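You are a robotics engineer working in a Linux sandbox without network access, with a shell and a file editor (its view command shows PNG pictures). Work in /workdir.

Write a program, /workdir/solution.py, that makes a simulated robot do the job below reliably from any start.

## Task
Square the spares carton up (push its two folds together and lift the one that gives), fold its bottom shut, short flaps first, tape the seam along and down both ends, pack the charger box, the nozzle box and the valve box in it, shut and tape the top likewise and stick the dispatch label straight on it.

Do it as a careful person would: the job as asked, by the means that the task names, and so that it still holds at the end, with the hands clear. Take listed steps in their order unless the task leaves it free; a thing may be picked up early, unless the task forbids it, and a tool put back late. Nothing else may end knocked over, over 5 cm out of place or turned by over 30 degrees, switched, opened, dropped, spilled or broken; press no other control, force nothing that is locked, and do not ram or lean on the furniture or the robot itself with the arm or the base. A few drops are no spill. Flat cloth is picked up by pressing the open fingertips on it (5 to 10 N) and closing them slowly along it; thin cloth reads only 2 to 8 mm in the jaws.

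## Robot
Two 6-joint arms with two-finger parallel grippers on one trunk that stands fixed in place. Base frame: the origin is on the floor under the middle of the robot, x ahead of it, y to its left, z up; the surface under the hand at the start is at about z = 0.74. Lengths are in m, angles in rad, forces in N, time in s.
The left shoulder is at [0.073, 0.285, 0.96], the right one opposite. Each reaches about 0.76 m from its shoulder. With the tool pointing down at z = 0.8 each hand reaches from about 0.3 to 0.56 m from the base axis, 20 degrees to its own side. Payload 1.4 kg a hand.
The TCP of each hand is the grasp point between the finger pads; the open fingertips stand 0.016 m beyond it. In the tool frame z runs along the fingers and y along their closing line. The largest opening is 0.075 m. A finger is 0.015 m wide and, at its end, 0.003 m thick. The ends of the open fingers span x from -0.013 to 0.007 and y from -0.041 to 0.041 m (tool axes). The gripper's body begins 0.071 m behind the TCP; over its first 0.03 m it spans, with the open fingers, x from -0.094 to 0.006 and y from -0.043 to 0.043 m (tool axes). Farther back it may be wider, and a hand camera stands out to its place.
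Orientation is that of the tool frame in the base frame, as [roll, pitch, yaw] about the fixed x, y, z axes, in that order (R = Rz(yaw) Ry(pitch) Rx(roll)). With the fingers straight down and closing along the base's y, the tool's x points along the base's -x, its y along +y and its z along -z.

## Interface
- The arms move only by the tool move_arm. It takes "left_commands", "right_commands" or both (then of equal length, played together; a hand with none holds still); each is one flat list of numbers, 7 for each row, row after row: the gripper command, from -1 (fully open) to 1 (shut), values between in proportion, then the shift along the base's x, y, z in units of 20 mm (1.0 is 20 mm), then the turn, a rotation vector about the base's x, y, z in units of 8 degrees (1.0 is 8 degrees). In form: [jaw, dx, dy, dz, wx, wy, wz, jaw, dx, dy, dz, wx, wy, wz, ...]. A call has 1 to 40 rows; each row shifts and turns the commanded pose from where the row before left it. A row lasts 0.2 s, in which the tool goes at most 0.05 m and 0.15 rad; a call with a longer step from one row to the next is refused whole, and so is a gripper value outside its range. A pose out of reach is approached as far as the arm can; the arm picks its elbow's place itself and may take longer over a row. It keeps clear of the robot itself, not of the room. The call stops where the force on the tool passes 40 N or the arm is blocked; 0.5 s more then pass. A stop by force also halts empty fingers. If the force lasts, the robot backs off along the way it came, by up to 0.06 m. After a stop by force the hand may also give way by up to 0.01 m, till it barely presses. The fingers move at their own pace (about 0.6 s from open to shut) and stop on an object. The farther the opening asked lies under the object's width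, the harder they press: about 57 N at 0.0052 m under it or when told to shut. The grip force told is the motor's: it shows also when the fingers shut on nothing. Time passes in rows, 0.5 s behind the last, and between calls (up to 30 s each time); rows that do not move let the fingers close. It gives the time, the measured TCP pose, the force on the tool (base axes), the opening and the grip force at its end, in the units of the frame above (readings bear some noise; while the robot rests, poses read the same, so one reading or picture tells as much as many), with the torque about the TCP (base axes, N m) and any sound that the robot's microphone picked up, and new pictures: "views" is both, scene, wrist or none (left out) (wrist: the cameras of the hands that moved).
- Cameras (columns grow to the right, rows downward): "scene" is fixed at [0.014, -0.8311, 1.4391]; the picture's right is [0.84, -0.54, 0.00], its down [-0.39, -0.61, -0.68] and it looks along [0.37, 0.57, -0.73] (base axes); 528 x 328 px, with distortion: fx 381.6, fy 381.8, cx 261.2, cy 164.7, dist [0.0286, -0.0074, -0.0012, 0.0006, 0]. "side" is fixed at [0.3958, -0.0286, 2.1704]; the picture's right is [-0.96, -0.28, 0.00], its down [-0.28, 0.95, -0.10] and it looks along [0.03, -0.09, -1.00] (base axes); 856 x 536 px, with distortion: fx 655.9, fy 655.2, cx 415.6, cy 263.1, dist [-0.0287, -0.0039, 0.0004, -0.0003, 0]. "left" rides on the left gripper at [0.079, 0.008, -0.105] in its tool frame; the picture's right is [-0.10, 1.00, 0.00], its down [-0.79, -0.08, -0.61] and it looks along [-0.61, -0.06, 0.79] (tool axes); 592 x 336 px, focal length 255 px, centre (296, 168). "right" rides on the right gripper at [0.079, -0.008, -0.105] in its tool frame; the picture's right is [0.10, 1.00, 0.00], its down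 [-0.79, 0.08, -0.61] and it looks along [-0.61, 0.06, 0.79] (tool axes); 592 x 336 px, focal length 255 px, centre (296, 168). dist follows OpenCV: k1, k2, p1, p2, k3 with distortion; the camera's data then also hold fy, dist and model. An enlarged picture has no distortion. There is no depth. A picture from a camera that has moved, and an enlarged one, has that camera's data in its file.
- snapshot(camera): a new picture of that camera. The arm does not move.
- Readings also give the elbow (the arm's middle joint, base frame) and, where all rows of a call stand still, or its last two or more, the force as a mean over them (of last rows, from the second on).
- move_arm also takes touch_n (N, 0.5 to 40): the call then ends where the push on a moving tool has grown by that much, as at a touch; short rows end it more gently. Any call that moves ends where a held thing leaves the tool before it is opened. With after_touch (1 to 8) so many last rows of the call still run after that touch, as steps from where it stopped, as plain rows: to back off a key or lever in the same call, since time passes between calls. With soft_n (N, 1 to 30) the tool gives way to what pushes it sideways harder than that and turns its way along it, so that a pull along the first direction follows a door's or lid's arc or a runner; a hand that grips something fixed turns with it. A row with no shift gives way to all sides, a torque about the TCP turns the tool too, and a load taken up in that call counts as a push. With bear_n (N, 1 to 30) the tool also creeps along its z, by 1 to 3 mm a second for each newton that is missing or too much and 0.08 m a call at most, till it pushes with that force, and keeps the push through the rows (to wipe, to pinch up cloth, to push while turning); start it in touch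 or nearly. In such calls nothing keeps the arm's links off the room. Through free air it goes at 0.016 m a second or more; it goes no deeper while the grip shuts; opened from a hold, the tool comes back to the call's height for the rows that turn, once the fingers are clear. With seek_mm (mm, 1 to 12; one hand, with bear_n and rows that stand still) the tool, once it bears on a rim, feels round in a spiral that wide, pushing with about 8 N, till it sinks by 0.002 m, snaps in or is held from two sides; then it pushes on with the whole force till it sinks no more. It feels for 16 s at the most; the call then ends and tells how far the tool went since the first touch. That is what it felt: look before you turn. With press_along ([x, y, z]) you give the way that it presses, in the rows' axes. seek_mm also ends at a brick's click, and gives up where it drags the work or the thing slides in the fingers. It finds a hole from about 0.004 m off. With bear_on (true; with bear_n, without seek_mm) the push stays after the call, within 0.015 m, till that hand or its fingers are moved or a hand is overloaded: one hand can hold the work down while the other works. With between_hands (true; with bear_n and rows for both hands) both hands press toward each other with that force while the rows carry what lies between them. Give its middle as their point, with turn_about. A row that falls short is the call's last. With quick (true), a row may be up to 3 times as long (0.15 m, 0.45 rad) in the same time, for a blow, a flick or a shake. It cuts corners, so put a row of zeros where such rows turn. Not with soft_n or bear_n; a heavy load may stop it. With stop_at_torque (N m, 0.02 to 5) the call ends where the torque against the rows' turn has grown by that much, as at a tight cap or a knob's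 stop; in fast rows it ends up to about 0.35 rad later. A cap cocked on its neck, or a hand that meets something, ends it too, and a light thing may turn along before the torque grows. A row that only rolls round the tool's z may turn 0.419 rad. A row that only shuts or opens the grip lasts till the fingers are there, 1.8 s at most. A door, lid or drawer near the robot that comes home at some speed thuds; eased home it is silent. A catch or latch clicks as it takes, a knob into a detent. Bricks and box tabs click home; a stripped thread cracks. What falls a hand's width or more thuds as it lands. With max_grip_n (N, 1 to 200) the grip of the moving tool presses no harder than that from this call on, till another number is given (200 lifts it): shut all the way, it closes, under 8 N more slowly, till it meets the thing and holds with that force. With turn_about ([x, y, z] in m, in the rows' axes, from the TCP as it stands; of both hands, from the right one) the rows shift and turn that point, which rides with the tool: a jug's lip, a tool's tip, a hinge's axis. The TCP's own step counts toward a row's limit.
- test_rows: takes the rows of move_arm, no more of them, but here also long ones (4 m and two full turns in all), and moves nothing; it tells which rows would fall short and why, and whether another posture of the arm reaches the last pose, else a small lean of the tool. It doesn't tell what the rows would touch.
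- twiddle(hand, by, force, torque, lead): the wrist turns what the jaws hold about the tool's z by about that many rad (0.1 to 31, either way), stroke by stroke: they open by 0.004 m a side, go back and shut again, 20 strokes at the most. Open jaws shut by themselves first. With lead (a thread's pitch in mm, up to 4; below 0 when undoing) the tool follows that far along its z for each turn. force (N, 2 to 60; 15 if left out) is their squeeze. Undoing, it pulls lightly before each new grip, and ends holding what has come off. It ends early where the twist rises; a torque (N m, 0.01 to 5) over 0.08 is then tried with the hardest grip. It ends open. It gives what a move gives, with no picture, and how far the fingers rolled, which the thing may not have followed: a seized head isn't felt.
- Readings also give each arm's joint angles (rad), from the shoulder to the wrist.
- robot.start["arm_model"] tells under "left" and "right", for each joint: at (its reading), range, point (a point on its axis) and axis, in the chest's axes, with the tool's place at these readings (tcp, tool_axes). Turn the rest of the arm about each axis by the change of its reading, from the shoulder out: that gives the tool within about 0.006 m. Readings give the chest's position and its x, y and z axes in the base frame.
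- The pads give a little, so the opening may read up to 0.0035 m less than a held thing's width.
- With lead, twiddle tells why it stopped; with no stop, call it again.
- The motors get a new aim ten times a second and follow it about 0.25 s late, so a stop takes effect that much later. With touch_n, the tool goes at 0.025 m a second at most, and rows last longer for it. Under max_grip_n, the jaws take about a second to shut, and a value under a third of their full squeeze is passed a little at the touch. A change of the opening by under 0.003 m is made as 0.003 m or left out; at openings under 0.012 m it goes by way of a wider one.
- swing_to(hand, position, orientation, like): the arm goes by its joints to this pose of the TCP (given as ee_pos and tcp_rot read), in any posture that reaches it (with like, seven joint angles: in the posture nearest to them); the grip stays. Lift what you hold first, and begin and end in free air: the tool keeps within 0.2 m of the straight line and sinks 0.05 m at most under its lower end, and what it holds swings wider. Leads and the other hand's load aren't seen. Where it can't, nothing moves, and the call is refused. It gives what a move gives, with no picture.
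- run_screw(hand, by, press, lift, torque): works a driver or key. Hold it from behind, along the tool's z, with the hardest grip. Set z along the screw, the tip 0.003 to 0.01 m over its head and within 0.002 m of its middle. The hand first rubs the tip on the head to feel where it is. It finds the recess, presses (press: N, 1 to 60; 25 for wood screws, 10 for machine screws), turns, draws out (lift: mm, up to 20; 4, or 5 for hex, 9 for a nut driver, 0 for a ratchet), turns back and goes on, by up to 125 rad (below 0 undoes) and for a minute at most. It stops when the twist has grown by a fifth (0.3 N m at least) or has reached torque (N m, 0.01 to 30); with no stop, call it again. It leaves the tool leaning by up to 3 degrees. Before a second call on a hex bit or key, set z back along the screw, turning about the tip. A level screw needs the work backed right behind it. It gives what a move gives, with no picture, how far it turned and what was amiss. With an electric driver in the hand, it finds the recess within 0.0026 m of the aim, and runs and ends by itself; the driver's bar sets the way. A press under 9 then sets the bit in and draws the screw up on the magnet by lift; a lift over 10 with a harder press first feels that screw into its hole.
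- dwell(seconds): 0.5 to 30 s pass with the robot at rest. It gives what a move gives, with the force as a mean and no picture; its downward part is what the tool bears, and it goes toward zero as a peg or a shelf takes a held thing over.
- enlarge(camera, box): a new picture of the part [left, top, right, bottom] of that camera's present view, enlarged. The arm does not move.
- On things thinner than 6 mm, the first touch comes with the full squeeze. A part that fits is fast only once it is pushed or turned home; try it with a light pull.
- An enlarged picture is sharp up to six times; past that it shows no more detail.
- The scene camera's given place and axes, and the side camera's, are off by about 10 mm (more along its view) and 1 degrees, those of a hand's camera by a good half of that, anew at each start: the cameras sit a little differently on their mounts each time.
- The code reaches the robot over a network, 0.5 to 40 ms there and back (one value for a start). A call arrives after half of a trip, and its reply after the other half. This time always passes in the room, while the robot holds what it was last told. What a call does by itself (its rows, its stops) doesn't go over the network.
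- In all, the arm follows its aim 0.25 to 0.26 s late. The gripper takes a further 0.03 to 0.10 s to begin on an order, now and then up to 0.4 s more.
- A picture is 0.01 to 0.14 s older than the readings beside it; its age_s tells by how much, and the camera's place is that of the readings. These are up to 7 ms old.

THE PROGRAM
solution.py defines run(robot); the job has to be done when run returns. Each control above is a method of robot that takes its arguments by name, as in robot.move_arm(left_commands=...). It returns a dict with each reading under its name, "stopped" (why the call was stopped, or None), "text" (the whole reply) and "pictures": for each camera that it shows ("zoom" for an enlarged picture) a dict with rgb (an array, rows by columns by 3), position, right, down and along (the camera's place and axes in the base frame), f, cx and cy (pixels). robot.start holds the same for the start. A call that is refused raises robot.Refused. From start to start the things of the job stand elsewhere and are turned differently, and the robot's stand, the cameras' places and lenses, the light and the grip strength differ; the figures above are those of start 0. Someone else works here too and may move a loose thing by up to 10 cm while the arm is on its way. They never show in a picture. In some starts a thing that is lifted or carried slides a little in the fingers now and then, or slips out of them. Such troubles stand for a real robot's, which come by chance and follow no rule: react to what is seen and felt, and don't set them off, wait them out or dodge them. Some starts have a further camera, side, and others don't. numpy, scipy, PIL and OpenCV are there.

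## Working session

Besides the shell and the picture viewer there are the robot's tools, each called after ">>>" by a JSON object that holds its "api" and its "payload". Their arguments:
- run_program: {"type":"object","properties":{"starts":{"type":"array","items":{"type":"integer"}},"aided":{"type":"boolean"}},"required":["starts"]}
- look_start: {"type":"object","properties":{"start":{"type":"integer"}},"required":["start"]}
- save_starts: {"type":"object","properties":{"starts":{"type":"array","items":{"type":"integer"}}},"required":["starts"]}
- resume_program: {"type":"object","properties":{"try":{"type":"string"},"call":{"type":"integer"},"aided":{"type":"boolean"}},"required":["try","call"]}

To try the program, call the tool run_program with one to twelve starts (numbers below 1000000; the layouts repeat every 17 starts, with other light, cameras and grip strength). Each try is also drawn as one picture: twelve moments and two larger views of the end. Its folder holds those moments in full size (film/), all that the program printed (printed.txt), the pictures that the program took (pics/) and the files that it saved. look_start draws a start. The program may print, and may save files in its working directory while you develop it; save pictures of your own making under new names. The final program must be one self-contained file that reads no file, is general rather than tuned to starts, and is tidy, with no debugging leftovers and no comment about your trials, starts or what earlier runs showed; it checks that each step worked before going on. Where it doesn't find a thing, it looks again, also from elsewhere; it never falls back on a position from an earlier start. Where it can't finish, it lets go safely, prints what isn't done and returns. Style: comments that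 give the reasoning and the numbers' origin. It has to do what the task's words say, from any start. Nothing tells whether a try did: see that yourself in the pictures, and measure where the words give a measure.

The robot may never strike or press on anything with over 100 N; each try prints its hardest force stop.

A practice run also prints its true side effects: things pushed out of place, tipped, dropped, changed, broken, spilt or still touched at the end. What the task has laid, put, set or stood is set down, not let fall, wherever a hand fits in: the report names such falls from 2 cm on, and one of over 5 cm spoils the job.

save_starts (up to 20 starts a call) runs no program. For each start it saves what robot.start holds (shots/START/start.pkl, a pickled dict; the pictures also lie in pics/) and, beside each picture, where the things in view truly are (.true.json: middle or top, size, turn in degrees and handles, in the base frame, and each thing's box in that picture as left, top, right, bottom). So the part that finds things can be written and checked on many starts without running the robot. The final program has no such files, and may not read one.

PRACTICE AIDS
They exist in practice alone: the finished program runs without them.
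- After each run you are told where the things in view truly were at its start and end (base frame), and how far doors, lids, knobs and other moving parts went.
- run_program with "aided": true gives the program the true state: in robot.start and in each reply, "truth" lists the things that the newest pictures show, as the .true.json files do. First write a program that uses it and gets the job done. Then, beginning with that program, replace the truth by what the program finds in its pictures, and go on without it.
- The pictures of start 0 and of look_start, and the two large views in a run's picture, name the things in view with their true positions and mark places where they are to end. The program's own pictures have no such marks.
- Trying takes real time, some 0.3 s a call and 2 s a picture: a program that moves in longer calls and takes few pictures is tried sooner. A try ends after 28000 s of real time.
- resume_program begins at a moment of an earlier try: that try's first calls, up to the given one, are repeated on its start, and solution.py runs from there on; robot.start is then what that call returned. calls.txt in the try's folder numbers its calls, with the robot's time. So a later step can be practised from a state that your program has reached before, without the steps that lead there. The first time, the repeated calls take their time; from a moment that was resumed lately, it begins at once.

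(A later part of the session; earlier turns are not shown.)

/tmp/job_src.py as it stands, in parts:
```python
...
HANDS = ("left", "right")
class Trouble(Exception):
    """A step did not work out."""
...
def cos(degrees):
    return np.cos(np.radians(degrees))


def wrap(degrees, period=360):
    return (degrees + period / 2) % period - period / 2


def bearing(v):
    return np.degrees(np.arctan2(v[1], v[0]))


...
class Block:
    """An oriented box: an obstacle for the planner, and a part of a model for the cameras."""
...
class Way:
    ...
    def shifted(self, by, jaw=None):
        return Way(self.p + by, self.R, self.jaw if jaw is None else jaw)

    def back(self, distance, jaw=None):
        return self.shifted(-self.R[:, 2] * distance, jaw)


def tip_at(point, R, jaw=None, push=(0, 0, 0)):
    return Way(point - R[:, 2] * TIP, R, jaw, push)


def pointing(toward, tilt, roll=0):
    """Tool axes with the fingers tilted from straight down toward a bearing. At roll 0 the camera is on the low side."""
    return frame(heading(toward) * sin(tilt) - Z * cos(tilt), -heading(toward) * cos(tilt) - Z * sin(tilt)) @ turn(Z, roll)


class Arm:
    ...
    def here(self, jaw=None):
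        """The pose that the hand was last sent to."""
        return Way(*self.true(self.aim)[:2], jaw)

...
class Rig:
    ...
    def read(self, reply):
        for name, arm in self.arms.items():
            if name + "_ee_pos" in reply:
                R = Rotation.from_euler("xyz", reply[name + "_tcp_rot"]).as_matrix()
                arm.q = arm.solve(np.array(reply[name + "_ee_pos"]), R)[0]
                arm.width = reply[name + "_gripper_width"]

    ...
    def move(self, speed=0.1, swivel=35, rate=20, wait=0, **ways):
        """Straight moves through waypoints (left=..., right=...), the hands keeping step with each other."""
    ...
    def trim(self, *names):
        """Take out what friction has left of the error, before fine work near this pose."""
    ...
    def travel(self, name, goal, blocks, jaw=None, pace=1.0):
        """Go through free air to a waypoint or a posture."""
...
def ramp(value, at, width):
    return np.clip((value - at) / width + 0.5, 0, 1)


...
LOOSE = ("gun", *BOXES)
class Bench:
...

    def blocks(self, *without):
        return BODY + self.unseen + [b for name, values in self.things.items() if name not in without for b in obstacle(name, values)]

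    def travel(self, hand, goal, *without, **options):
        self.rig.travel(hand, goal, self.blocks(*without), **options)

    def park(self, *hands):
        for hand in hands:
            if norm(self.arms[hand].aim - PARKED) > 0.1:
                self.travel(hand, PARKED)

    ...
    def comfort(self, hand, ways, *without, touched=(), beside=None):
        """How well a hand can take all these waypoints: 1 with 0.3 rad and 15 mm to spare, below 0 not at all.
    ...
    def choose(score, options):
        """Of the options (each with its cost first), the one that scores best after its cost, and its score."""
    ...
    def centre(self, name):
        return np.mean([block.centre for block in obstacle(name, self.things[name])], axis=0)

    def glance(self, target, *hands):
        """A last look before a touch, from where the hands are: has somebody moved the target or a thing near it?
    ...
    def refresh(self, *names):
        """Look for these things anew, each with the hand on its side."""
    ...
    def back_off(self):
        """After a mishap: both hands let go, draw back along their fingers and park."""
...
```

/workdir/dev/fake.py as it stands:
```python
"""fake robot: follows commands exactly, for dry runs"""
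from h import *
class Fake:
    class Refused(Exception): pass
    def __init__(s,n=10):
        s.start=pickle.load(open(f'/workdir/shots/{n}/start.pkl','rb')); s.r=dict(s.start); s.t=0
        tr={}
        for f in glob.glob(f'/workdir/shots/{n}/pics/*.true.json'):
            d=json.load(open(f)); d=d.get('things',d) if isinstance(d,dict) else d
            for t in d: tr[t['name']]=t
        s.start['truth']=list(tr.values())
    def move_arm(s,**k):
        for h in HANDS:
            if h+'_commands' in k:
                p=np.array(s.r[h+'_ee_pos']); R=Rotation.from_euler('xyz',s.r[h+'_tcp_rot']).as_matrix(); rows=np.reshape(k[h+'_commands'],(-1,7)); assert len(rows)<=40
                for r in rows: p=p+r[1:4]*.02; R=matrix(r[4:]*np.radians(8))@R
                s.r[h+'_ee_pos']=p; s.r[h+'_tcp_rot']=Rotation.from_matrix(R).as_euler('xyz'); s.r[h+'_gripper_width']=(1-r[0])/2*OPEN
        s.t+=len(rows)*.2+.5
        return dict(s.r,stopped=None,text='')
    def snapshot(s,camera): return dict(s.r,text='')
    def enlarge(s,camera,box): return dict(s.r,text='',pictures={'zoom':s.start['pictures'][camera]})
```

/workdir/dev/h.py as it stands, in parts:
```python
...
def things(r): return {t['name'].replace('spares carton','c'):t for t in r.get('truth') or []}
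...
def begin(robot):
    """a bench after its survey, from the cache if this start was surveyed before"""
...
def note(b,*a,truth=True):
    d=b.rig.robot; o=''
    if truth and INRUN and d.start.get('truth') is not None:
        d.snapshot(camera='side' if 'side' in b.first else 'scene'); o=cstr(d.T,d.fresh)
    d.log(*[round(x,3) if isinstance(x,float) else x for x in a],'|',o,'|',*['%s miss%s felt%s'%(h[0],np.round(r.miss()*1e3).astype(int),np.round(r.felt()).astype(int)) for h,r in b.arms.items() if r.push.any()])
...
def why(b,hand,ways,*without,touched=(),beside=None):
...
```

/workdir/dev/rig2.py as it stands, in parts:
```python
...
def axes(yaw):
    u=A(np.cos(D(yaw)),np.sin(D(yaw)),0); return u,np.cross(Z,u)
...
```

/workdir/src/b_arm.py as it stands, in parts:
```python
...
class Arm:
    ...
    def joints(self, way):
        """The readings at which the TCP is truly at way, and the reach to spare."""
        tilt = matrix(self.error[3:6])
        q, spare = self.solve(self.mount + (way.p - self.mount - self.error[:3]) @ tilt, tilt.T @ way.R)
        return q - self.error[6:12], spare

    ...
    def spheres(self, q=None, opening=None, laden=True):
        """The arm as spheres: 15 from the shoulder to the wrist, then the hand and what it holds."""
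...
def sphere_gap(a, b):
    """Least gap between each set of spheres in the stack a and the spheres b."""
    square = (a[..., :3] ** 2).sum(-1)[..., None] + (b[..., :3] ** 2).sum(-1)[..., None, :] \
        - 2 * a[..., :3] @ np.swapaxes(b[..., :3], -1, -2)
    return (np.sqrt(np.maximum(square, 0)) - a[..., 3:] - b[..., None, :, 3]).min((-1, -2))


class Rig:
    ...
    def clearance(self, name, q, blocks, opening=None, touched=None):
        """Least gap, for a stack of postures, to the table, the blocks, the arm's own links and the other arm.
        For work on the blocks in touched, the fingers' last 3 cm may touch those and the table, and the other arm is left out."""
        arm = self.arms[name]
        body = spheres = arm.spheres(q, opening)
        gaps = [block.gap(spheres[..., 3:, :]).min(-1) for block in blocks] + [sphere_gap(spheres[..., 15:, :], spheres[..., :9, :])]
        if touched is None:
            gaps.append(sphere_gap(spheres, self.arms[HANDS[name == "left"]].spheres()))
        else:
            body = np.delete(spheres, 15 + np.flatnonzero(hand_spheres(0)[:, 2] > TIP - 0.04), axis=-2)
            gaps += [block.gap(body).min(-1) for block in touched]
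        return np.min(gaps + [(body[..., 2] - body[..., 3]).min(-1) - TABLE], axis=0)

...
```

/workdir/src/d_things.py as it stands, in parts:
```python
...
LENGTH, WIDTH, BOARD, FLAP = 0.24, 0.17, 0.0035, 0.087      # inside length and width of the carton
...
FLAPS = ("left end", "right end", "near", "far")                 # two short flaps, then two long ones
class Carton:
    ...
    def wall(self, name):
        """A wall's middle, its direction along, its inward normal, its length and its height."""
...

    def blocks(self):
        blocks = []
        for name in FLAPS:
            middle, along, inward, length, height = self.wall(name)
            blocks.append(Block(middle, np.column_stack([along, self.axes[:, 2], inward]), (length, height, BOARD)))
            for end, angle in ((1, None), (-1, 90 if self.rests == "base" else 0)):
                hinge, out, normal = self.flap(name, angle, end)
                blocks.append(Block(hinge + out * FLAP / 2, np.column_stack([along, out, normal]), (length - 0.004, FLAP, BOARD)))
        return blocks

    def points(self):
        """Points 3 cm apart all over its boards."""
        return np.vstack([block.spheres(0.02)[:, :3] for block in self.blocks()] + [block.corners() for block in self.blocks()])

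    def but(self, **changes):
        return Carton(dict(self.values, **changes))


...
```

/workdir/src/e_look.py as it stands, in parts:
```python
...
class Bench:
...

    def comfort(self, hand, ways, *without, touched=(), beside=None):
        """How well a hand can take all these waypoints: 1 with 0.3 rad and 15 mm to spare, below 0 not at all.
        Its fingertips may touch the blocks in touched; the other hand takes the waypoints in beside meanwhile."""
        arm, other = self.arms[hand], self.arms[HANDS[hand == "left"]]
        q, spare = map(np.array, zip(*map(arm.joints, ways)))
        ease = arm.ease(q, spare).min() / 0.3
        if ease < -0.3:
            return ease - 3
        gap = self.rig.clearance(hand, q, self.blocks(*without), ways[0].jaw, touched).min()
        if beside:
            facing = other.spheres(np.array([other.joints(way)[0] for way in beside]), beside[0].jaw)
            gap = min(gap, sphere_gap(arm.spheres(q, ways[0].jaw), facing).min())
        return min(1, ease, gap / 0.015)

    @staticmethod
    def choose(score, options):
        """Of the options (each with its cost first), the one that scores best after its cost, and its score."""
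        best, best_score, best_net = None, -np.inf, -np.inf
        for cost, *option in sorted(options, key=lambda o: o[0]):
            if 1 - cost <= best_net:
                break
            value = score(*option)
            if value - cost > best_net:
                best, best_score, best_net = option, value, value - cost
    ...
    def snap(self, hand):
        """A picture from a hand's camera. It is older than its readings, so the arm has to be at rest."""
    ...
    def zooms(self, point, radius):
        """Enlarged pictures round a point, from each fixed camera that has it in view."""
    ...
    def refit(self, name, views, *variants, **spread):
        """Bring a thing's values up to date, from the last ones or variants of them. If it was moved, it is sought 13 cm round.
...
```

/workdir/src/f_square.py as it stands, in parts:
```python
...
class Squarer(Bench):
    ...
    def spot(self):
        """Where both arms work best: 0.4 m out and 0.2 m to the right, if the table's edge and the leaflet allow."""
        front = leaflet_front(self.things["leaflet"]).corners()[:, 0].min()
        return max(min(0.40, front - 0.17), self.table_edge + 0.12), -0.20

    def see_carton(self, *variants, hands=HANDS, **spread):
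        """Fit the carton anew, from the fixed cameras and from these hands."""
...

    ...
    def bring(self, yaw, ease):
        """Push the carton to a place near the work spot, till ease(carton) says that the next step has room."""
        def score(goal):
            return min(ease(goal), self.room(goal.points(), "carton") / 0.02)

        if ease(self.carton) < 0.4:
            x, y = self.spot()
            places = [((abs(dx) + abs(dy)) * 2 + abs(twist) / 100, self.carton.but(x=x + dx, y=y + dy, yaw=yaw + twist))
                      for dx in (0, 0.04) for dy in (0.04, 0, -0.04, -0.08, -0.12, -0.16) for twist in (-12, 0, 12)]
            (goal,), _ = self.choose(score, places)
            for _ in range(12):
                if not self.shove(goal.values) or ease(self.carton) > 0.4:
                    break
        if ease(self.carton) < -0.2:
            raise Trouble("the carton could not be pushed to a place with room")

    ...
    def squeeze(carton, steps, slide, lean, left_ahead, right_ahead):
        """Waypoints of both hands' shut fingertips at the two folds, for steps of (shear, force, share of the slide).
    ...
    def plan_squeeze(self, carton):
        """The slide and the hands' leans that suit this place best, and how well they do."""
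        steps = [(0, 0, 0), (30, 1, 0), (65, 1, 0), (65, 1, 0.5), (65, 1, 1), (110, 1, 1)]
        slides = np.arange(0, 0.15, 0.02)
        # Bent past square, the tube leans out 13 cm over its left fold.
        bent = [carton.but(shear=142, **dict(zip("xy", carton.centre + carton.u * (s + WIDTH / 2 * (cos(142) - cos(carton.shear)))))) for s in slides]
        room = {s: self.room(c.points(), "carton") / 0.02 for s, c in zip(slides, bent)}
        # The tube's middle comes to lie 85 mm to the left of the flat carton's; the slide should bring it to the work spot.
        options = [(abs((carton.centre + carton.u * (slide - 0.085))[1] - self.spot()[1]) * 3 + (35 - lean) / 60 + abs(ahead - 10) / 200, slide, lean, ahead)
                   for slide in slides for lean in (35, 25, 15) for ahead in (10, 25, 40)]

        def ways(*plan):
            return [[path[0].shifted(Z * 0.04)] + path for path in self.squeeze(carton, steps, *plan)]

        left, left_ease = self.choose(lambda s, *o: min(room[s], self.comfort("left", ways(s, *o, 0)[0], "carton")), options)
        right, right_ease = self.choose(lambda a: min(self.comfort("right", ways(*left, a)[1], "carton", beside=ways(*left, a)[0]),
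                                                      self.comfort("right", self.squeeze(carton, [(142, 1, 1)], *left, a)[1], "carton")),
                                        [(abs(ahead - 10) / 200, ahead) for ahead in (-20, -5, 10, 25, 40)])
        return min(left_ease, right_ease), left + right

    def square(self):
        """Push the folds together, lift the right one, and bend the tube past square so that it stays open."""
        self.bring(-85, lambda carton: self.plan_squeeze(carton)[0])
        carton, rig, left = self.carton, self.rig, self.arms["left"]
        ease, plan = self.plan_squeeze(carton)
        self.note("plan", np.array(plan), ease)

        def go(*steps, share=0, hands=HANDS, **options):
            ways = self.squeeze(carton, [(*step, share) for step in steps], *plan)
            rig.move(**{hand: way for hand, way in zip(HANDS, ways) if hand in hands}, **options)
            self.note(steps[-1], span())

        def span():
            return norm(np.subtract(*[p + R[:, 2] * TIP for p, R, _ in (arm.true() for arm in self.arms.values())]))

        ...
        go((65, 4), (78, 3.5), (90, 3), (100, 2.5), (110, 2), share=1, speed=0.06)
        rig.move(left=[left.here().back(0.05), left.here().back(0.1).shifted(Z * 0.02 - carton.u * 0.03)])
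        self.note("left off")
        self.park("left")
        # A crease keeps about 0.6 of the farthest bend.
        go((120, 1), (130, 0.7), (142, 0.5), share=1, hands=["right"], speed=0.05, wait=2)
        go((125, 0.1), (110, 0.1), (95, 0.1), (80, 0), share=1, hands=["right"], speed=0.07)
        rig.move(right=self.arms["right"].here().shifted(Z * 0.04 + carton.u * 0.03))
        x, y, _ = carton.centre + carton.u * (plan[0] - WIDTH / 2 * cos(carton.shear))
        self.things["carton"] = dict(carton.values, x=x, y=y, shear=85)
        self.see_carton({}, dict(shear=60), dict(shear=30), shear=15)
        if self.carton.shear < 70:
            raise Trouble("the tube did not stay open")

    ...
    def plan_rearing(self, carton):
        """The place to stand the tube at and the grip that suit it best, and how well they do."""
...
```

```bash
cd /workdir; python3 - <<'E'
s=open('src/f_square.py').read()
s=s.replace('''        return min(left_ease, right_ease), left + right
''','''        return min(left_ease, right_ease), left + right, tube(left[0], 85)
''')
s=s.replace('''        slides = np.arange(0, 0.15, 0.02)
        # Bent past square, the tube leans out 13 cm over its left fold.
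        bent = [carton.but(shear=142, **dict(zip("xy", carton.centre + carton.u * (s + WIDTH / 2 * (cos(142) - cos(carton.shear)))))) for s in slides]
        room = {s: self.room(c.points(), "carton") / 0.02 for s, c in zip(slides, bent)}
        # The tube's middle comes to lie 85 mm to the left of the flat carton's; the slide should bring it to the work spot.
        options = [(abs((carton.centre + carton.u * (slide - 0.085))[1] - self.spot()[1]) * 3 + (35 - lean) / 60 + abs(ahead - 10) / 200, slide, lean, ahead)
                   for slide in slides for lean in (35, 25, 15) for ahead in (10, 25, 40)]

        def ways(*plan):
            return [[path[0].shifted(Z * 0.04)] + path for path in self.squeeze(carton, steps, *plan)]

''','''
        def tube(slide, shear):
            x, y, _ = carton.centre + carton.u * (slide + WIDTH / 2 * (cos(shear) - cos(carton.shear)))
            return carton.but(x=x, y=y, shear=shear)

        def ways(*plan):
            return [[path[0].shifted(Z * 0.04)] + path for path in self.squeeze(carton, steps, *plan)]

        # The slide makes room for the tube to lean out over its left fold, and brings it to the work spot.
        room = {slide: self.room(tube(slide, 140).points(), "carton") / 0.02 for slide in np.arange(0, 0.15, 0.02)}
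        options = [(abs(tube(slide, 85).centre[1] - self.spot()[1]) * 3 + (35 - lean) / 60 + abs(ahead - 10) / 200, slide, lean, ahead)
                   for slide in room for lean in (35, 25, 15) for ahead in (10, 25, 40)]
''')
s=s.replace('''        self.bring(-85, lambda carton: self.plan_squeeze(carton)[0])
        carton, rig, left = self.carton, self.rig, self.arms["left"]
        ease, plan = self.plan_squeeze(carton)
''','''        def both(carton):
            ease, _, tube = self.plan_squeeze(carton)
            return min(ease, self.plan_rearing(tube)[0] - 0.2) if ease > 0 else ease

        self.bring(-85, both)
        carton, rig, left = self.carton, self.rig, self.arms["left"]
        ease, plan, tube = self.plan_squeeze(carton)
''')
s=s.replace('''        x, y, _ = carton.centre + carton.u * (plan[0] - WIDTH / 2 * cos(carton.shear))
        self.things["carton"] = dict(carton.values, x=x, y=y, shear=85)
''','''        self.things["carton"] = tube.values
''')
s=s.replace("for dx in (0, 0.04) for dy in","for dx in (0.02, 0.04, 0.06) for dy in").replace("(abs(dx) + abs(dy)) * 2 + abs(twist) / 100","(abs(dx - 0.04) + abs(dy + 0.04)) * 2 + abs(twist) / 100")
open('src/f_square.py','w').write(s)
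s=open('src/d_things.py').read()
s=s.replace('''    def blocks(self):
        blocks = []
        for name in FLAPS:
            middle, along, inward, length, height = self.wall(name)
            blocks.append(Block(middle, np.column_stack([along, self.axes[:, 2], inward]), (length, height, BOARD)))
            for end, angle in ((1, None), (-1, 90 if self.rests == "base" else 0)):
''','''    def blocks(self, *without):
        """Its walls and flaps, but for these upper flaps."""
        blocks = []
        for name in FLAPS:
            middle, along, inward, length, height = self.wall(name)
            blocks.append(Block(middle, np.column_stack([along, self.axes[:, 2], inward]), (length, height, BOARD)))
            for end, angle in ((1, None), (-1, 90 if self.rests == "base" else 0))[name in without:]:
''')
open('src/d_things.py','w').write(s)
E
cat > src/g_flaps.py <<'E'


# ---------------------------------------------------------------------------------------------
# Folding the flaps
# ---------------------------------------------------------------------------------------------

SHORTS, LONGS = FLAPS[:2], FLAPS[2:]
FLAP_SPREAD = dict.fromkeys(FLAPS, 10)


def on_flap(carton, name, angle, R, reach, along=0.0, force=0.0):
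    """Shut fingertips on a flap's outer face, reach from its hinge and along (u or w) from its middle, pushing it shut."""
    hinge, out, normal = carton.flap(name, angle)
    return tip_at(hinge + out * reach + carton.wall(name)[1] * along - normal * 0.008, R, 0, normal * force)


def hand_options(yaw, toward, tilt, roll, span=(20, 10, 25)):
    """Tool axes round a favourite bearing (from u), tilt and roll, each with a cost for how far off it is."""
    return [(abs(i) * 0.06 + abs(j) * 0.08 + abs(k) * 0.06, pointing(yaw + toward + i * span[0], tilt + j * span[1], roll + k * span[2]))
            for i in (-1, 0, 1) for j in (-1, 0, 1) for k in (-1, 0, 1)]


class Folder(Squarer):
    """Folds the upper flaps."""

    def plan_hand(self, hand, carton, path, options, *folded, beside=None):
        """The tool axes among the options that suit path(axes) best. The hand may brush the flaps that it folds."""
        (R,), ease = self.choose(lambda R: self.comfort(hand, path(R), "carton", touched=carton.blocks(*folded), beside=beside), options)
        self.note("plan", hand, wrap(bearing(R[:, 2]) - carton.yaw), np.degrees(np.arccos(-R[2, 2])), ease, truth=False)
        if ease < -0.5:
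            raise Trouble(f"the {hand} hand has no room at the {folded[0]} flap")
        return R

    def approach(self, **ways):
        """Bring the hands to their first waypoints by way of 3 cm higher, with a last look at the carton."""
        for hand, way in ways.items():
            self.travel(hand, way.shifted(Z * 0.03))
        self.glance("carton", *ways)

    def crease_shorts(self):
        """Press both short flaps far into the empty carton, so that they stay down. They square it up as they go in."""
        def path(name, R, angles):
            carton, first = self.carton, self.carton.values[name]
            return [on_flap(carton.but(shear=carton.shear + (90 - carton.shear) * ramp(a, 45, 50)), name, a, R, 0.06,
                            force=np.interp(a - first, (0, 10), (0, 1)) * np.interp(a, (0, 110, 135, 145), (0.5, 5, 5, 9)))
                    for a in [first - 25] + [a for a in angles if a > first]]

        flap, R, beside = dict(zip(HANDS, SHORTS)), {}, None
        for hand, favourite in (("left", (7, 36, 0)), ("right", (142, 31, 0))):
            R[hand] = self.plan_hand(hand, self.carton.but(shear=90), lambda R: path(flap[hand], R, (45, 90, 145)),
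                                     hand_options(self.carton.yaw, *favourite), *SHORTS, beside=beside)
            beside = path(flap[hand], R[hand], (45, 90, 145))
        self.approach(**{hand: path(flap[hand], R[hand], ())[0] for hand in HANDS})
        self.rig.move(**{hand: path(flap[hand], R[hand], ()) for hand in HANDS})
        self.rig.trim(*HANDS)
        self.rig.move(speed=0.06, wait=5, **{hand: path(flap[hand], R[hand], range(-5, 146, 15)) for hand in HANDS})
        self.note("creased")
        square = self.carton.but(shear=90)
        self.rig.move(speed=0.06, **{hand: [on_flap(square, flap[hand], a, R[hand], 0.06) for a in (130, 100, 70)] for hand in HANDS})
        self.rig.move(**{hand: self.arms[hand].here().back(0.08) for hand in HANDS})
        self.things["carton"] = dict(square.values, **dict.fromkeys(SHORTS, 84))
        self.see_carton(hands=(), shear=4, **FLAP_SPREAD)

    def hold(self, force, along=-0.06, rise=0.0):
        """The left hand's open fingertips on both long flaps, astride the seam."""
        return tip_at(self.carton.top + self.carton.u * along + Z * (0.005 + rise), self.holding, 0.04, -Z * force)

    def fold_longs(self):
        """Fold both long flaps at once; then the left hand keeps them shut."""
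        steps = ((-20, 0, 0), (0, 0, 0), (10, 4, 0), (20, 6, 0), (35, 6, 0), (50, 6, 0), (62, 6, 0.015), (76, 7, 0.03), (90, 8, 0.04))

        def path(name, R):
            first = self.carton.values[name]
            return [on_flap(self.carton, name, a + first * np.interp(a, (0, 90), (1, 0)), R, np.interp(a, (50, 62), (0.072, 0.067)),
                            along if name == "near" else -along, force) for a, force, along in steps]

        self.holding = self.plan_hand("left", self.carton, lambda R: path("far", R), hand_options(self.carton.yaw, 8, 58, 0, (12, 8, 15)), *FLAPS)
        R = self.plan_hand("right", self.carton, lambda R: path("near", R), hand_options(self.carton.yaw, 125, 42, 0), *FLAPS,
                           beside=path("far", self.holding))
        self.approach(left=path("far", self.holding)[0], right=path("near", R)[0])
        left, right = path("far", self.holding), path("near", R)
        self.rig.move(speed=0.08, left=left[0], right=right[0])
        self.rig.trim(*HANDS)
        self.rig.move(speed=0.05, left=left[1:6], right=right[1:6])
        self.note("50")
        self.rig.move(speed=0.05, left=left[6:], right=right[6:])
        self.note("90")
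        self.things["carton"] = dict(self.carton.values, **dict.fromkeys(FLAPS, 90))
        self.rig.move(speed=0.03, left=[on_flap(self.carton, "far", 84, self.holding, 0.067, -0.04, 5), self.hold(5, -0.05, 0.006), self.hold(10)])
        self.rig.move(right=[on_flap(self.carton, "near", 90, R, 0.06, 0.04), on_flap(self.carton, "near", 90, R, 0.03, 0.06).shifted(Z * 0.08)])
        self.note("held")
E
cat > src/z_job.py <<'E'


class Job(Folder):
    def attempt(self, step, tries=4):
        for _ in range(tries):
            try:
                return step()
            except Trouble as trouble:
                last = trouble
                self.back_off()
                self.refresh(*LOOSE)
                self.see_carton({}, dict(shear=2.2), dict(shear=30), dict(shear=85), shear=10, **FLAP_SPREAD)
        raise last
E
cat > solution.py <<'E'
import sys; sys.path.insert(0,'/workdir/dev')
from h import *
def run(robot):
    try: b,d=begin(robot)
    except Trouble as e: return
    steps(b,d,*[lambda s=s: b.attempt(s,2) for s in (b.square,b.stand_up,b.crease_shorts,b.fold_longs)])
E
cat > /tmp/t.py <<'E'
import sys; sys.path.insert(0,'/workdir/dev')
from fake import *
for n,(x,y,yaw) in ((0,(.4,-.26,-62)),(9,(.434,-.2,-62)),(12,(.40,-.2,-62))):
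    f=Fake(n); b,d=begin(f); 
    b.things['carton']=dict(b.things['carton'],x=x,y=y,yaw=yaw,shear=80,rests='flaps')
    b.glance=lambda *a:None; b.see_carton=lambda *a,**k:None
    b.park(*HANDS); b.crease_shorts(); b.fold_longs()
E
python3 /tmp/t.py 2>&1 | cut -c1-150 | grep -v -e creased -e held
```

```text
[2 0s] plan left 7.0 36.0 -0.181 |  |
[2 0s] plan right 122.0 21.0 0.296 |  |
[10 0s] plan left 8.0 66.0 1 |  |
[10 0s] plan right 105.0 42.0 1 |  |
[15 0s] 50 |  | l miss[-39   0 -47] felt[ 1 -2 -2] r miss[  8  -2 -13] felt[-2 -1  6]
[16 0s] 90 |  | l miss[-23  38 -76] felt[ 1 -2 -3] r miss[-19  -5 -31] felt[-1 -1  3]
[2 0s] plan left 7.0 26.0 0.11 |  |
[2 0s] plan right 122.0 21.0 -0.208 |  |
[3 0s] trouble: the right arm cannot reach its goal ['crease_shorts:1472', 'approach:1456', 'travel:901', 'travel:458']
Traceback (most recent call last):
  File "/tmp/t.py", line 7, in <module>
    b.park(*HANDS); b.crease_shorts(); b.fold_longs()
                    ~~~~~~~~~~~~~~~^^
  File "/tmp/job_src.py", line 1472, in crease_shorts
    self.approach(**{hand: path(flap[hand], R[hand], ())[0] for hand in HANDS})
    ~~~~~~~~~~~~~^^^^^^^^^^^^^^^^^^^^^^^^^^^^^^^^^^^^^^^^^^^^^^^^^^^^^^^^^^^^^^
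  File "/tmp/job_src.py", line 1456, in approach
    self.travel(hand, way.shifted(Z * 0.03))
    ~~~~~~~~~~~^^^^^^^^^^^^^^^^^^^^^^^^^^^^^
  File "/tmp/job_src.py", line 901, in travel
    self.rig.travel(hand, goal, self.blocks(*without), **options)
    ~~~~~~~~~~~~~~~^^^^^^^^^^^^^^^^^^^^^^^^^^^^^^^^^^^^^^^^^^^^^^
  File "/tmp/job_src.py", line 458, in travel
    raise Trouble(f"the {name} arm cannot reach its goal")
job.Trouble: the right arm cannot reach its goal
```

```bash
cd /workdir; cat > /tmp/t.py <<'E'
import sys; sys.path.insert(0,'/workdir/dev')
from fake import *
f=Fake(9); b,d=begin(f)
for (x,y,yaw) in ((.4,-.2,-62),(.434,-.2,-62),(.434,-.2,-72)):
    b.things['carton']=dict(b.things['carton'],x=x,y=y,yaw=yaw,shear=90,rests='flaps'); c=b.carton
    for h,n,o in (('left','left end',(7,36,0)),('left','left end',(7,26,0)),('right','right end',(142,31,17)),('right','right end',(142,31,-17)),('right','right end',(122,21,0))):
        R=pointing(yaw+o[0],*o[1:]); print(x,yaw,h,o,why(b,h,[on_flap(c,n,a,R,.06) for a in (-25,45,90,145)],'carton',touched=c.blocks(*SHORTS)))
E
python3 /tmp/t.py 2>&1 | cut -c1-190
```

```text
0.4 -62 left (7, 36, 0) J4 0.90 touch 76 | J4 0.81 touch 42 | J4 0.92 touch 18 | J4 1.15 touch -2
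0.4 -62 left (7, 26, 0) J4 0.61 touch 70 | J4 0.43 reach 0.022 touch 48 | J4 0.52 reach 0.021 touch 22 | J4 0.81 touch 7
0.4 -62 right (142, 31, 17) J4 -0.15 reach 0.023 self 41 | J4 0.09 touch 40 | J4 0.31 touch 10 | J4 0.46 touch 0
0.4 -62 right (142, 31, -17) J4 -0.06 self 47 | J4 0.14 touch 28 | J4 0.35 touch -1 | J6 0.30 touch -2
0.4 -62 right (122, 21, 0) J4 0.11 touch 54 | J4 0.25 touch 34 | J4 0.45 touch -3 | J4 0.62 touch 4
0.434 -62 left (7, 36, 0) J4 0.88 touch 76 | J4 0.76 touch 42 | J4 0.86 touch 18 | J4 1.10 touch -2
0.434 -62 left (7, 26, 0) J4 0.57 touch 70 | J4 0.29 reach 0.005 touch 48 | J4 0.36 reach 0.003 touch 22 | J4 0.73 touch 7
0.434 -62 right (142, 31, 17) J4 -0.41 reach -0.005 self 22 | J4 0.01 touch 40 | J4 0.25 touch 10 | J4 0.39 touch 0
0.434 -62 right (142, 31, -17) J4 -0.17 reach 0.017 self 39 | J4 0.08 touch 28 | J4 0.30 touch -1 | J6 0.31 touch -2
0.434 -62 right (122, 21, 0) J4 -0.01 reach 0.019 self 51 | J4 0.19 touch 34 | J4 0.40 touch -3 | J4 0.56 touch 4
0.434 -72 left (7, 36, 0) J4 0.83 touch 76 | J4 0.71 touch 42 | J4 0.82 touch 18 | J4 1.06 touch -2
0.434 -72 left (7, 26, 0) J4 0.52 touch 70 | J4 0.14 reach -0.001 touch 47 | J3 0.19 reach -0.001 touch 22 | J4 0.69 touch 7
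0.434 -72 right (142, 31, 17) J4 -0.03 reach 0.027 self 49 | J4 0.18 touch 40 | J4 0.40 touch 10 | J4 0.55 touch 0
0.434 -72 right (142, 31, -17) J4 0.05 touch 53 | J4 0.24 touch 28 | J4 0.45 touch -1 | J6 0.51 touch -2
0.434 -72 right (122, 21, 0) J4 0.16 touch 54 | J4 0.28 touch 34 | J4 0.47 touch -3 | J4 0.65 touch 4
```

```bash
cd /workdir; python3 - <<'E'
s=open('src/e_look.py').read()
i=s.index("    def comfort(self"); j=s.index("    @staticmethod\n    def choose")
s=s[:i]+'''    def eases(self, hand, ways, *without, touched=(), beside=None):
        """How well a hand can take each of these waypoints: 1 with 0.3 rad and 15 mm to spare, below 0 not at all.
        Its fingertips may touch the blocks in touched; the other hand takes the waypoints in beside meanwhile."""
        arm, other = self.arms[hand], self.arms[HANDS[hand == "left"]]
        q, spare = map(np.array, zip(*map(arm.joints, ways)))
        ease = arm.ease(q, spare) / 0.3
        gap = self.rig.clearance(hand, q, self.blocks(*without), ways[0].jaw, touched)
        if beside:
            facing = other.spheres(np.array([other.joints(way)[0] for way in beside]), beside[0].jaw)
            gap = np.minimum(gap, sphere_gap(arm.spheres(q, ways[0].jaw), facing))
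        return np.minimum(np.minimum(ease, gap / 0.015), 1) - 3 * (ease < -0.3)

    def comfort(self, *arguments, **options):
        return self.eases(*arguments, **options).min()

    def plan_turns(self, hand, path, options, cartons, beside=None):
        """Tool axes for each waypoint of path(axes), from the options [(cost, axes)], so that the hand has room beside
        the carton (as it is at each waypoint) and turns little. Gives them, and the least ease on the way."""
        costs, axes = map(np.array, zip(*options))
        paths = [path([R] * len(cartons)) for R in axes]
        apart = np.arccos(np.clip((np.einsum("aij,bij->ab", axes, axes) - 1) / 2, -1, 1))
        total, eases, before = np.zeros(len(axes)), [], []
        for i, carton in enumerate(cartons):
            eases.append(self.eases(hand, [p[i] for p in paths], "carton", touched=carton.blocks(), beside=beside and beside[i:i + 1]))
            through = total + 0.5 * apart + 3 * apart ** 2
            before.append(through.argmin(1))
            total = through.min(1) + costs + (1 - eases[-1]) ** 2
        chosen = [total.argmin()]
        for links in before[:0:-1]:
            chosen.insert(0, links[chosen[0]])
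        return axes[chosen], min(ease[i] for ease, i in zip(eases, chosen))

'''+s[j:]
open('src/e_look.py','w').write(s)
s=open('src/b_arm.py').read()
s=s.replace("gaps += [block.gap(body).min(-1) for block in touched]","gaps += [block.gap(body).min(-1) + 0.006 for block in touched]")
s=s.replace("the fingers' last 3 cm may touch those and the table, and the other arm is left out.","the fingers' last 3 cm may touch those and the table, the rest may\n        brush them, and the other arm is left out.")
open('src/b_arm.py','w').write(s)
E
cat > src/g_flaps.py <<'E'


# ---------------------------------------------------------------------------------------------
# Folding the flaps
# ---------------------------------------------------------------------------------------------

SHORTS, LONGS = FLAPS[:2], FLAPS[2:]
FLAP_SPREAD = dict.fromkeys(FLAPS, 10)


def on_flap(carton, name, R, reach, along=0.0, force=0.0):
    """Shut fingertips on a flap's outer face, reach from its hinge and along (u or w) from its middle, pushing it shut."""
    hinge, out, normal = carton.flap(name)
    return tip_at(hinge + out * reach + carton.wall(name)[1] * along - normal * 0.008, R, 0, normal * force)


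def hand_options(toward, tilt, roll=0, span=(15, 8, 20)):
    """Tool axes round a favourite bearing, tilt and roll, up to two spans from it, each with a cost for how far off it is."""
    steps = np.stack(np.meshgrid(*[np.arange(-2, 3)] * 3), -1).reshape(-1, 3)
    return [(0.03 * step @ step, pointing(*(step * span + (toward, tilt, roll)))) for step in steps]


class Folder(Squarer):
    """Folds the upper flaps."""

    def together(self, stages, paths, favourites):
        """Plan both hands' work on the carton, and bring them to its start. stages() gives the carton at each waypoint,
        paths[hand](stages, axes) a hand's waypoints, and favourites[hand] its options. Gives both hands' waypoints."""
        axes, beside, cartons = {}, None, stages()
        for hand, path in paths.items():
            axes[hand], ease = self.plan_turns(hand, lambda turns: path(cartons, turns), favourites[hand], cartons, beside)
            beside = path(cartons, axes[hand])
            self.note("plan", hand, *["%d/%d" % (wrap(bearing(R[:, 2]) - self.carton.yaw), np.degrees(np.arccos(-R[2, 2]))) for R in axes[hand]], ease, truth=False)
            if ease < -0.5:
                raise Trouble(f"the {hand} hand has no room at the carton")
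        for hand, path in paths.items():
            self.travel(hand, path(cartons, axes[hand])[0].back(0.02))
        self.glance("carton", *paths)
        ways = {hand: path(stages(), axes[hand]) for hand, path in paths.items()}
        self.rig.move(speed=0.08, **{hand: way[0] for hand, way in ways.items()})
        self.rig.trim(*paths)
        return ways

    def crease_shorts(self):
        """Press both short flaps far into the empty carton, so that they stay down. They square it up as they go in."""
        steps = [(-0.17, 0), (0, 0.5), (0.15, 1.5), (0.3, 2.5), (0.45, 3.5), (0.6, 4.5), (0.75, 5), (0.88, 6), (1, 9), (0.85, 0), (0.65, 0), (0.45, 0)]

        def stages():
            first = self.carton.values
            return [self.carton.but(shear=first["shear"] + (90 - first["shear"]) * ramp(i, 3.5, 3),
                                    **{name: 145 - (1 - share) * (145 - first[name] * (i < 8)) for name in SHORTS}) for i, (share, _) in enumerate(steps)]

        def path(name):
            return lambda cartons, turns: [on_flap(c, name, R, 0.06, force=force) for c, R, (_, force) in zip(cartons, turns, steps)]

        yaw = self.carton.yaw
        ways = self.together(stages, dict(zip(HANDS, map(path, SHORTS))), dict(left=hand_options(yaw + 7, 36), right=hand_options(yaw + 130, 28)))
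        self.rig.move(speed=0.06, wait=5, **{hand: way[:9] for hand, way in ways.items()})
        self.note("creased")
        self.rig.move(speed=0.06, **{hand: way[9:] + [way[-1].back(0.04)] for hand, way in ways.items()})
        self.things["carton"] = dict(self.carton.values, shear=90, **dict.fromkeys(SHORTS, 84))
        self.refit("carton", [self.snap(hand) for hand in HANDS] + self.zooms(self.carton.centre, 0.3), shear=4, **FLAP_SPREAD)

    def hold(self, R, force, along=-0.06, rise=0.0):
        """The left hand's open fingertips on both long flaps, astride the seam."""
        return tip_at(self.carton.top + self.carton.u * along + Z * (0.005 + rise), R, 0.04, -Z * force)

    def fold_longs(self):
        """Fold both long flaps at once; then the left hand keeps them shut."""
        steps = [(-20, 0, 0), (0, 0, 0), (10, 4, 0), (20, 6, 0), (35, 6, 0), (50, 6, 0), (62, 6, 0.015), (76, 7, 0.03), (90, 8, 0.04)]

        def stages():
            first = self.carton.values
            return [self.carton.but(**{name: angle + first[name] * np.interp(angle, (0, 90), (1, 0)) for name in LONGS}) for angle, _, _ in steps]

        def path(name, side):
            return lambda cartons, turns: [on_flap(c, name, R, 0.067 if along else 0.072, side * along, force)
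                                           for c, R, (_, force, along) in zip(cartons, turns, steps)]

        yaw = self.carton.yaw
        ways = self.together(stages, dict(left=path("far", -1), right=path("near", 1)),
                             dict(left=hand_options(yaw + 8, 58, 0, (8, 6, 10)), right=hand_options(yaw + 125, 42)))
        self.rig.move(speed=0.05, **{hand: way[:6] for hand, way in ways.items()})
        self.note("50")
        self.rig.move(speed=0.05, **{hand: way[6:] for hand, way in ways.items()})
        self.note("90")
        self.things["carton"] = dict(self.carton.values, **dict.fromkeys(FLAPS, 90))
        R = pointing(yaw + 8, 55)
        self.rig.move(speed=0.03, left=[on_flap(self.carton.but(far=84), "far", R, 0.067, -0.04, 5), self.hold(R, 5, -0.05, 0.006), self.hold(R, 10)])
        last = ways["right"][-1]
        self.rig.move(right=[last.shifted(Z * 0.005), last.shifted(Z * 0.06 - self.carton.w * 0.04)])
        self.note("held")
E
cat > /tmp/t.py <<'E'
import sys; sys.path.insert(0,'/workdir/dev')
from fake import *
for n,(x,y,yaw) in ((0,(.4,-.26,-62)),(9,(.434,-.2,-62)),(12,(.40,-.2,-62))):
    f=Fake(n); b,d=begin(f); 
    b.things['carton']=dict(b.things['carton'],x=x,y=y,yaw=yaw,shear=80,rests='flaps')
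    b.glance=lambda *a:None; b.refit=lambda *a,**k:None; b.snap=lambda *a:None
    t=time.time(); b.park(*HANDS); b.crease_shorts(); b.things['carton'].update({'left end':84,'right end':84}); b.fold_longs(); print(time.time()-t)
E
python3 /tmp/t.py 2>&1 | cut -c1-150 | grep -v -e creased -e held -e miss
```

```text
[2 0s] plan left 7/44 7/44 7/44 7/44 7/44 7/44 7/44 7/36 7/27 7/36 7/44 7/44 0.471 |  |
[2 0s] plan right 115/27 115/27 115/27 115/27 130/27 130/27 130/27 130/27 130/27 130/27 130/27 130/27 0.552 |  |
[11 0s] plan left 8/58 8/58 8/58 8/58 8/58 8/58 8/58 8/58 8/58 0.416 |  |
[11 0s] plan right 110/42 110/42 110/42 110/42 110/42 110/42 110/42 110/42 110/42 0.511 |  |
2.465939998626709
[2 0s] plan left 7/36 7/36 7/36 7/36 7/36 7/36 7/36 7/36 7/27 7/36 7/36 7/36 0.67 |  |
[2 0s] plan right 115/27 115/27 115/27 115/27 130/27 130/27 130/27 130/27 130/27 130/27 130/27 130/27 0.552 |  |
[11 0s] plan left 8/58 8/58 8/58 8/58 8/58 8/58 8/58 8/58 8/58 0.495 |  |
[11 0s] plan right 125/42 125/42 125/42 125/42 125/42 125/42 125/42 125/42 125/42 0.667 |  |
2.0436758995056152
[2 0s] plan left 7/36 7/36 7/36 7/36 7/36 7/36 7/36 7/36 7/27 7/36 7/36 7/36 0.67 |  |
[2 0s] plan right 130/27 130/27 130/27 130/27 130/27 130/27 130/27 130/27 130/27 130/27 130/27 130/27 0.552 |  |
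[11 0s] plan left 8/52 8/52 8/52 8/52 8/58 8/58 8/58 8/58 8/58 0.626 |  |
[11 0s] plan right 125/42 125/42 125/42 125/42 125/42 125/42 125/42 125/42 125/42 0.667 |  |
2.5457522869110107
```

>>> {"api": "run_program", "payload": {"starts": [9,12,13], "aided": true}}

```text
start 9: the program ran to its end; ended at 210 s after 132 calls; force stops 0; side effects: none; picture: runs/049_start9/film.png
truly, at the start (base frame, m): spares carton middle [0.495, -0.235, 0.742], turned -90.0 degrees; charger box middle [0.421, 0.123, 0.76], turned 141.0 degrees; spares carton inside top [0.45, -0.235, 0.828], turned -90.0 degrees; nozzle box middle [0.486, 0.005, 0.756], turned 114.0 degrees; valve box middle [0.581, 0.149, 0.758], turned -85.0 degrees; dispatch label middle [0.63, -0.03, 0.815], turned -90.0 degrees; spares carton left bottom flap middle [0.405, -0.2, 0.749], turned to 0.0 degrees (shut 90.0, open 0.0); spares carton front bottom flap middle [0.401, -0.235, 0.742], turned to 0.0 degrees (shut 90.0, open 0.0); spares carton left wall middle [0.495, -0.2, 0.749], turned to 2.0 degrees (shut 90.0, open 0.0); spares carton back bottom flap middle [0.401, -0.405, 0.752], turned to 0.0 degrees (shut 90.0, open 0.0); spares carton right bottom flap middle [0.405, -0.44, 0.745], turned to -0.0 degrees (shut 90.0, open 0.0); spares carton back wall middle [0.495, -0.405, 0.752], turned to 178.0 degrees (shut 90.0, open 0.0); spares carton left top flap middle [0.585, -0.2, 0.749], turned to 0.0 degrees (shut 90.0, open 0.0); spares carton front top flap middle [0.589, -0.235, 0.742], turned to 0.0 degrees (shut 90.0, open 0.0); spares carton right wall middle [0.495, -0.44, 0.745], turned to 2.0 degrees (shut 90.0, open 0.0); spares carton back top flap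 middle [0.589, -0.405, 0.752], turned to 0.0 degrees (shut 90.0, open 0.0)
truly, at the end (base frame, m): spares carton middle [0.384, -0.274, 0.876], turned -47.0 degrees; charger box middle [0.421, 0.123, 0.76], turned 141.0 degrees; spares carton inside top [0.447, -0.215, 0.921], turned -47.0 degrees; nozzle box middle [0.486, 0.005, 0.756], turned 114.0 degrees; valve box middle [0.581, 0.149, 0.758], turned -85.0 degrees; dispatch label middle [0.63, -0.03, 0.815], turned -90.0 degrees; spares carton front bottom flap middle [0.409, -0.251, 0.954], turned to 52.1 degrees (shut 90.0, open 0.0); spares carton left bottom flap middle [0.395, -0.161, 0.923], turned to 90.0 degrees (shut 90.0, open 0.0); spares carton left wall middle [0.367, -0.128, 0.876], turned to 87.7 degrees (shut 90.0, open 0.0); spares carton back bottom flap middle [0.503, -0.172, 0.967], turned to 22.8 degrees (shut 90.0, open 0.0); spares carton right bottom flap middle [0.505, -0.274, 0.923], turned to 89.7 degrees (shut 90.0, open 0.0); spares carton back wall middle [0.515, -0.16, 0.876], turned to 92.3 degrees (shut 90.0, open 0.0); spares carton left top flap middle [0.367, -0.128, 0.786], turned to 0.0 degrees (shut 90.0, open 0.0); spares carton right wall middle [0.533, -0.306, 0.876], turned to 87.7 degrees (shut 90.0, open 0.0); spares carton back top flap middle [0.515, -0.16, 0.783], turned to 0.3 degrees (shut 90.0, open 0.0); spares carton front top flap middle [0.387, -0.272, 0.783], turned to 4.7 degrees (shut 90.0, open 0.0)
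truly, parts that move: spares carton left bottom flap turns from 90 (shut) to 0 (open) degrees: 0 at the start, 0 to 151.4 on the way, 90 at the end; spares carton front bottom flap turns from 90 (shut) to 0 (open) degrees: 0 at the start, -1.4 to 90.3 on the way, 52.1 at the end; spares carton left wall turns from 90 (shut) to 0 (open) degrees: 2 at the start, 2 to 135 on the way, 87.7 at the end; spares carton back bottom flap turns from 90 (shut) to 0 (open) degrees: 0 at the start, -7 to 47.9 on the way, 22.8 at the end; spares carton right bottom flap turns from 90 (shut) to 0 (open) degrees: -0 at the start, -0 to 151 on the way, 89.7 at the end; spares carton back wall turns from 90 (shut) to 0 (open) degrees: 178 at the start, 45 to 178 on the way, 92.3 at the end; spares carton left top flap turns from 90 (shut) to 0 (open) degrees: 0 at the start, 0 to 0 on the way, 0 at the end; spares carton front top flap turns from 90 (shut) to 0 (open) degrees: 0 at the start, 0 to 16.5 on the way, 4.7 at the end

start 12: the program ran to its end; ended at 304 s after 181 calls; force stops 0; side effects: none; picture: runs/049_start12/film.png
truly, at the start (base frame, m): spares carton middle [0.416, -0.243, 0.742], turned -1.0 degrees; charger box middle [0.33, 0.023, 0.76], turned -151.0 degrees; spares carton inside top [0.416, -0.288, 0.828], turned -1.0 degrees; nozzle box middle [0.572, 0.191, 0.756], turned 147.0 degrees; valve box middle [0.483, -0.001, 0.758], turned 110.0 degrees; dispatch label middle [0.589, -0.006, 0.815], turned -79.0 degrees; spares carton left wall middle [0.381, -0.243, 0.749], turned to 2.0 degrees (shut 90.0, open 0.0); spares carton left top flap middle [0.382, -0.153, 0.749], turned to 0.0 degrees (shut 90.0, open 0.0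); spares carton left bottom flap middle [0.38, -0.333, 0.749], turned to 0.0 degrees (shut 90.0, open 0.0); spares carton front top flap middle [0.417, -0.149, 0.742], turned to 0.0 degrees (shut 90.0, open 0.0); spares carton front bottom flap middle [0.415, -0.337, 0.742], turned to 0.0 degrees (shut 90.0, open 0.0); spares carton back wall middle [0.586, -0.245, 0.752], turned to 178.0 degrees (shut 90.0, open 0.0); spares carton back top flap middle [0.587, -0.151, 0.752], turned to 0.0 degrees (shut 90.0, open 0.0); spares carton back bottom flap middle [0.585, -0.339, 0.752], turned to 0.0 degrees (shut 90.0, open 0.0); spares carton right top flap middle [0.622, -0.155, 0.745], turned to -0.0 degrees (shut 90.0, open 0.0); spares carton right bottom flap middle [0.62, -0.335, 0.745], turned to -0.0 degrees (shut 90.0, open 0.0)
truly, at the end (base frame, m): spares carton middle [0.342, -0.207, 0.876], turned -19.0 degrees; charger box middle [0.33, 0.023, 0.76], turned -151.0 degrees; nozzle box middle [0.572, 0.191, 0.756], turned 147.0 degrees; valve box middle [0.487, 0.003, 0.758], turned 113.0 degrees; dispatch label middle [0.589, -0.006, 0.815], turned -79.0 degrees; spares carton front bottom flap middle [0.341, -0.208, 0.97], turned to -0.9 degrees (shut 90.0, open 0.0); spares carton back bottom flap middle [0.499, -0.123, 0.97], turned to -11.0 degrees (shut 90.0, open 0.0); spares carton left bottom flap middle [0.305, -0.128, 0.966], turned to 1.3 degrees (shut 90.0, open 0.0); spares carton right bottom flap middle [0.533, -0.21, 0.966], turned to 1.3 degrees (shut 90.0, open 0.0); spares carton back wall middle [0.497, -0.131, 0.876], turned to 135.7 degrees (shut 90.0, open 0.0); spares carton left wall middle [0.305, -0.128, 0.876], turned to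 44.3 degrees (shut 90.0, open 0.0); spares carton right wall middle [0.533, -0.21, 0.876], turned to 44.3 degrees (shut 90.0, open 0.0); spares carton back top flap middle [0.497, -0.131, 0.783], turned to 0.1 degrees (shut 90.0, open 0.0); spares carton left top flap middle [0.305, -0.128, 0.787], turned to -0.1 degrees (shut 90.0, open 0.0); spares carton front top flap middle [0.342, -0.207, 0.783], turned to 0.3 degrees (shut 90.0, open 0.0); spares carton right top flap middle [0.533, -0.211, 0.787], turned to -0.5 degrees (shut 90.0, open 0.0)
truly, parts that move: spares carton left wall turns from 90 (shut) to 0 (open) degrees: 2 at the start, 2 to 135 on the way, 44.3 at the end; spares carton left top flap turns from 90 (shut) to 0 (open) degrees: 0 at the start, -1.7 to 1.4 on the way, -0.1 at the end; spares carton left bottom flap turns from 90 (shut) to 0 (open) degrees: 0 at the start, 0 to 5.9 on the way, 1.3 at the end; spares carton front top flap turns from 90 (shut) to 0 (open) degrees: 0 at the start, -5.9 to 4.4 on the way, 0.3 at the end; spares carton front bottom flap turns from 90 (shut) to 0 (open) degrees: 0 at the start, -6.3 to 1 on the way, -0.9 at the end; spares carton back wall turns from 90 (shut) to 0 (open) degrees: 178 at the start, 45 to 178 on the way, 135.7 at the end; spares carton back top flap turns from 90 (shut) to 0 (open) degrees: 0 at the start, -1.3 to 0.4 on the way, 0.1 at the end; spares carton back bottom flap turns from 90 (shut) to 0 (open) degrees: 0 at the start, -27.9 to 0.4 on the way, -11 at the end

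start 13: the program ran to its end; ended at 131 s after 86 calls; force stops 0; side effects: spares carton back bottom is still touched; spares carton left bottom is still touched; picture: runs/049_start13/film.png
truly, at the start (base frame, m): spares carton middle [0.416, -0.183, 0.742], turned -78.0 degrees; charger box middle [0.542, 0.272, 0.76], turned 33.0 degrees; spares carton inside top [0.373, -0.193, 0.828], turned -78.0 degrees; nozzle box middle [0.34, 0.076, 0.756], turned -5.0 degrees; valve box middle [0.349, 0.194, 0.758], turned 171.0 degrees; dispatch label middle [0.598, 0.122, 0.815], turned -84.0 degrees; spares carton left bottom flap middle [0.321, -0.168, 0.749], turned to 0.0 degrees (shut 90.0, open 0.0); spares carton front bottom flap middle [0.325, -0.203, 0.742], turned to 0.0 degrees (shut 90.0, open 0.0); spares carton left wall middle [0.409, -0.149, 0.749], turned to 2.0 degrees (shut 90.0, open 0.0); spares carton left top flap middle [0.497, -0.13, 0.749], turned to 0.0 degrees (shut 90.0, open 0.0); spares carton back bottom flap middle [0.36, -0.369, 0.752], turned to 0.0 degrees (shut 90.0, open 0.0); spares carton front top flap middle [0.508, -0.164, 0.742], turned to 0.0 degrees (shut 90.0, open 0.0); spares carton back wall middle [0.452, -0.349, 0.752], turned to 178.0 degrees (shut 90.0, open 0.0); spares carton right bottom flap middle [0.371, -0.403, 0.745], turned to -0.0 degrees (shut 90.0, open 0.0); spares carton right wall middle [0.459, -0.384, 0.745], turned to 2.0 degrees (shut 90.0, open 0.0); spares carton back top flap middle [0.543, -0.33, 0.752], turned to 0.0 degrees (shut 90.0, open 0.0)
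truly, at the end (base frame, m): spares carton middle [0.465, -0.127, 0.89], turned 20.0 degrees; charger box middle [0.542, 0.272, 0.76], turned 33.0 degrees; spares carton inside top [0.432, -0.041, 0.923], turned 20.0 degrees; nozzle box middle [0.34, 0.076, 0.756], turned -5.0 degrees; valve box middle [0.349, 0.194, 0.758], turned 171.0 degrees; dispatch label middle [0.598, 0.122, 0.815], turned -84.0 degrees; spares carton front bottom flap middle [0.455, -0.116, 0.983], turned to 0.2 degrees (shut 90.0, open 0.0); spares carton left wall middle [0.391, -0.09, 0.879], turned to 41.3 degrees (shut 90.0, open 0.0); spares carton left bottom flap middle [0.378, -0.078, 0.967], turned to -7.7 degrees (shut 90.0, open 0.0); spares carton back wall middle [0.547, 0.025, 0.882], turned to 138.7 degrees (shut 90.0, open 0.0); spares carton back bottom flap middle [0.534, 0.046, 0.971], turned to -16.2 degrees (shut 90.0, open 0.0); spares carton front top flap middle [0.474, -0.136, 0.797], turned to 1.5 degrees (shut 90.0, open 0.0); spares carton right bottom flap middle [0.605, 0.002, 0.981], turned to 9.2 degrees (shut 90.0, open 0.0); spares carton right wall middle [0.62, -0.011, 0.893], turned to 41.3 degrees (shut 90.0, open 0.0); spares carton left top flap middle [0.4, -0.099, 0.79], turned to -1.3 degrees (shut 90.0, open 0.0); spares carton back top flap middle [0.556, 0.015, 0.789], turned to -0.2 degrees (shut 90.0, open 0.0)
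truly, parts that move: spares carton left bottom flap turns from 90 (shut) to 0 (open) degrees: 0 at the start, -7.7 to 8 on the way, -7.7 at the end; spares carton front bottom flap turns from 90 (shut) to 0 (open) degrees: 0 at the start, -6.6 to 0.2 on the way, 0.2 at the end; spares carton left wall turns from 90 (shut) to 0 (open) degrees: 2 at the start, 2 to 135 on the way, 41.3 at the end; spares carton left top flap turns from 90 (shut) to 0 (open) degrees: 0 at the start, -1.5 to 1.6 on the way, -1.3 at the end; spares carton back bottom flap turns from 90 (shut) to 0 (open) degrees: 0 at the start, -38.7 to 0 on the way, -16.2 at the end; spares carton front top flap turns from 90 (shut) to 0 (open) degrees: 0 at the start, 0 to 6.4 on the way, 1.5 at the end; spares carton back wall turns from 90 (shut) to 0 (open) degrees: 178 at the start, 45 to 178 on the way, 138.7 at the end; spares carton right bottom flap turns from 90 (shut) to 0 (open) degrees: -0 at the start, -0.1 to 12.4 on the way, 9.2 at the end
```

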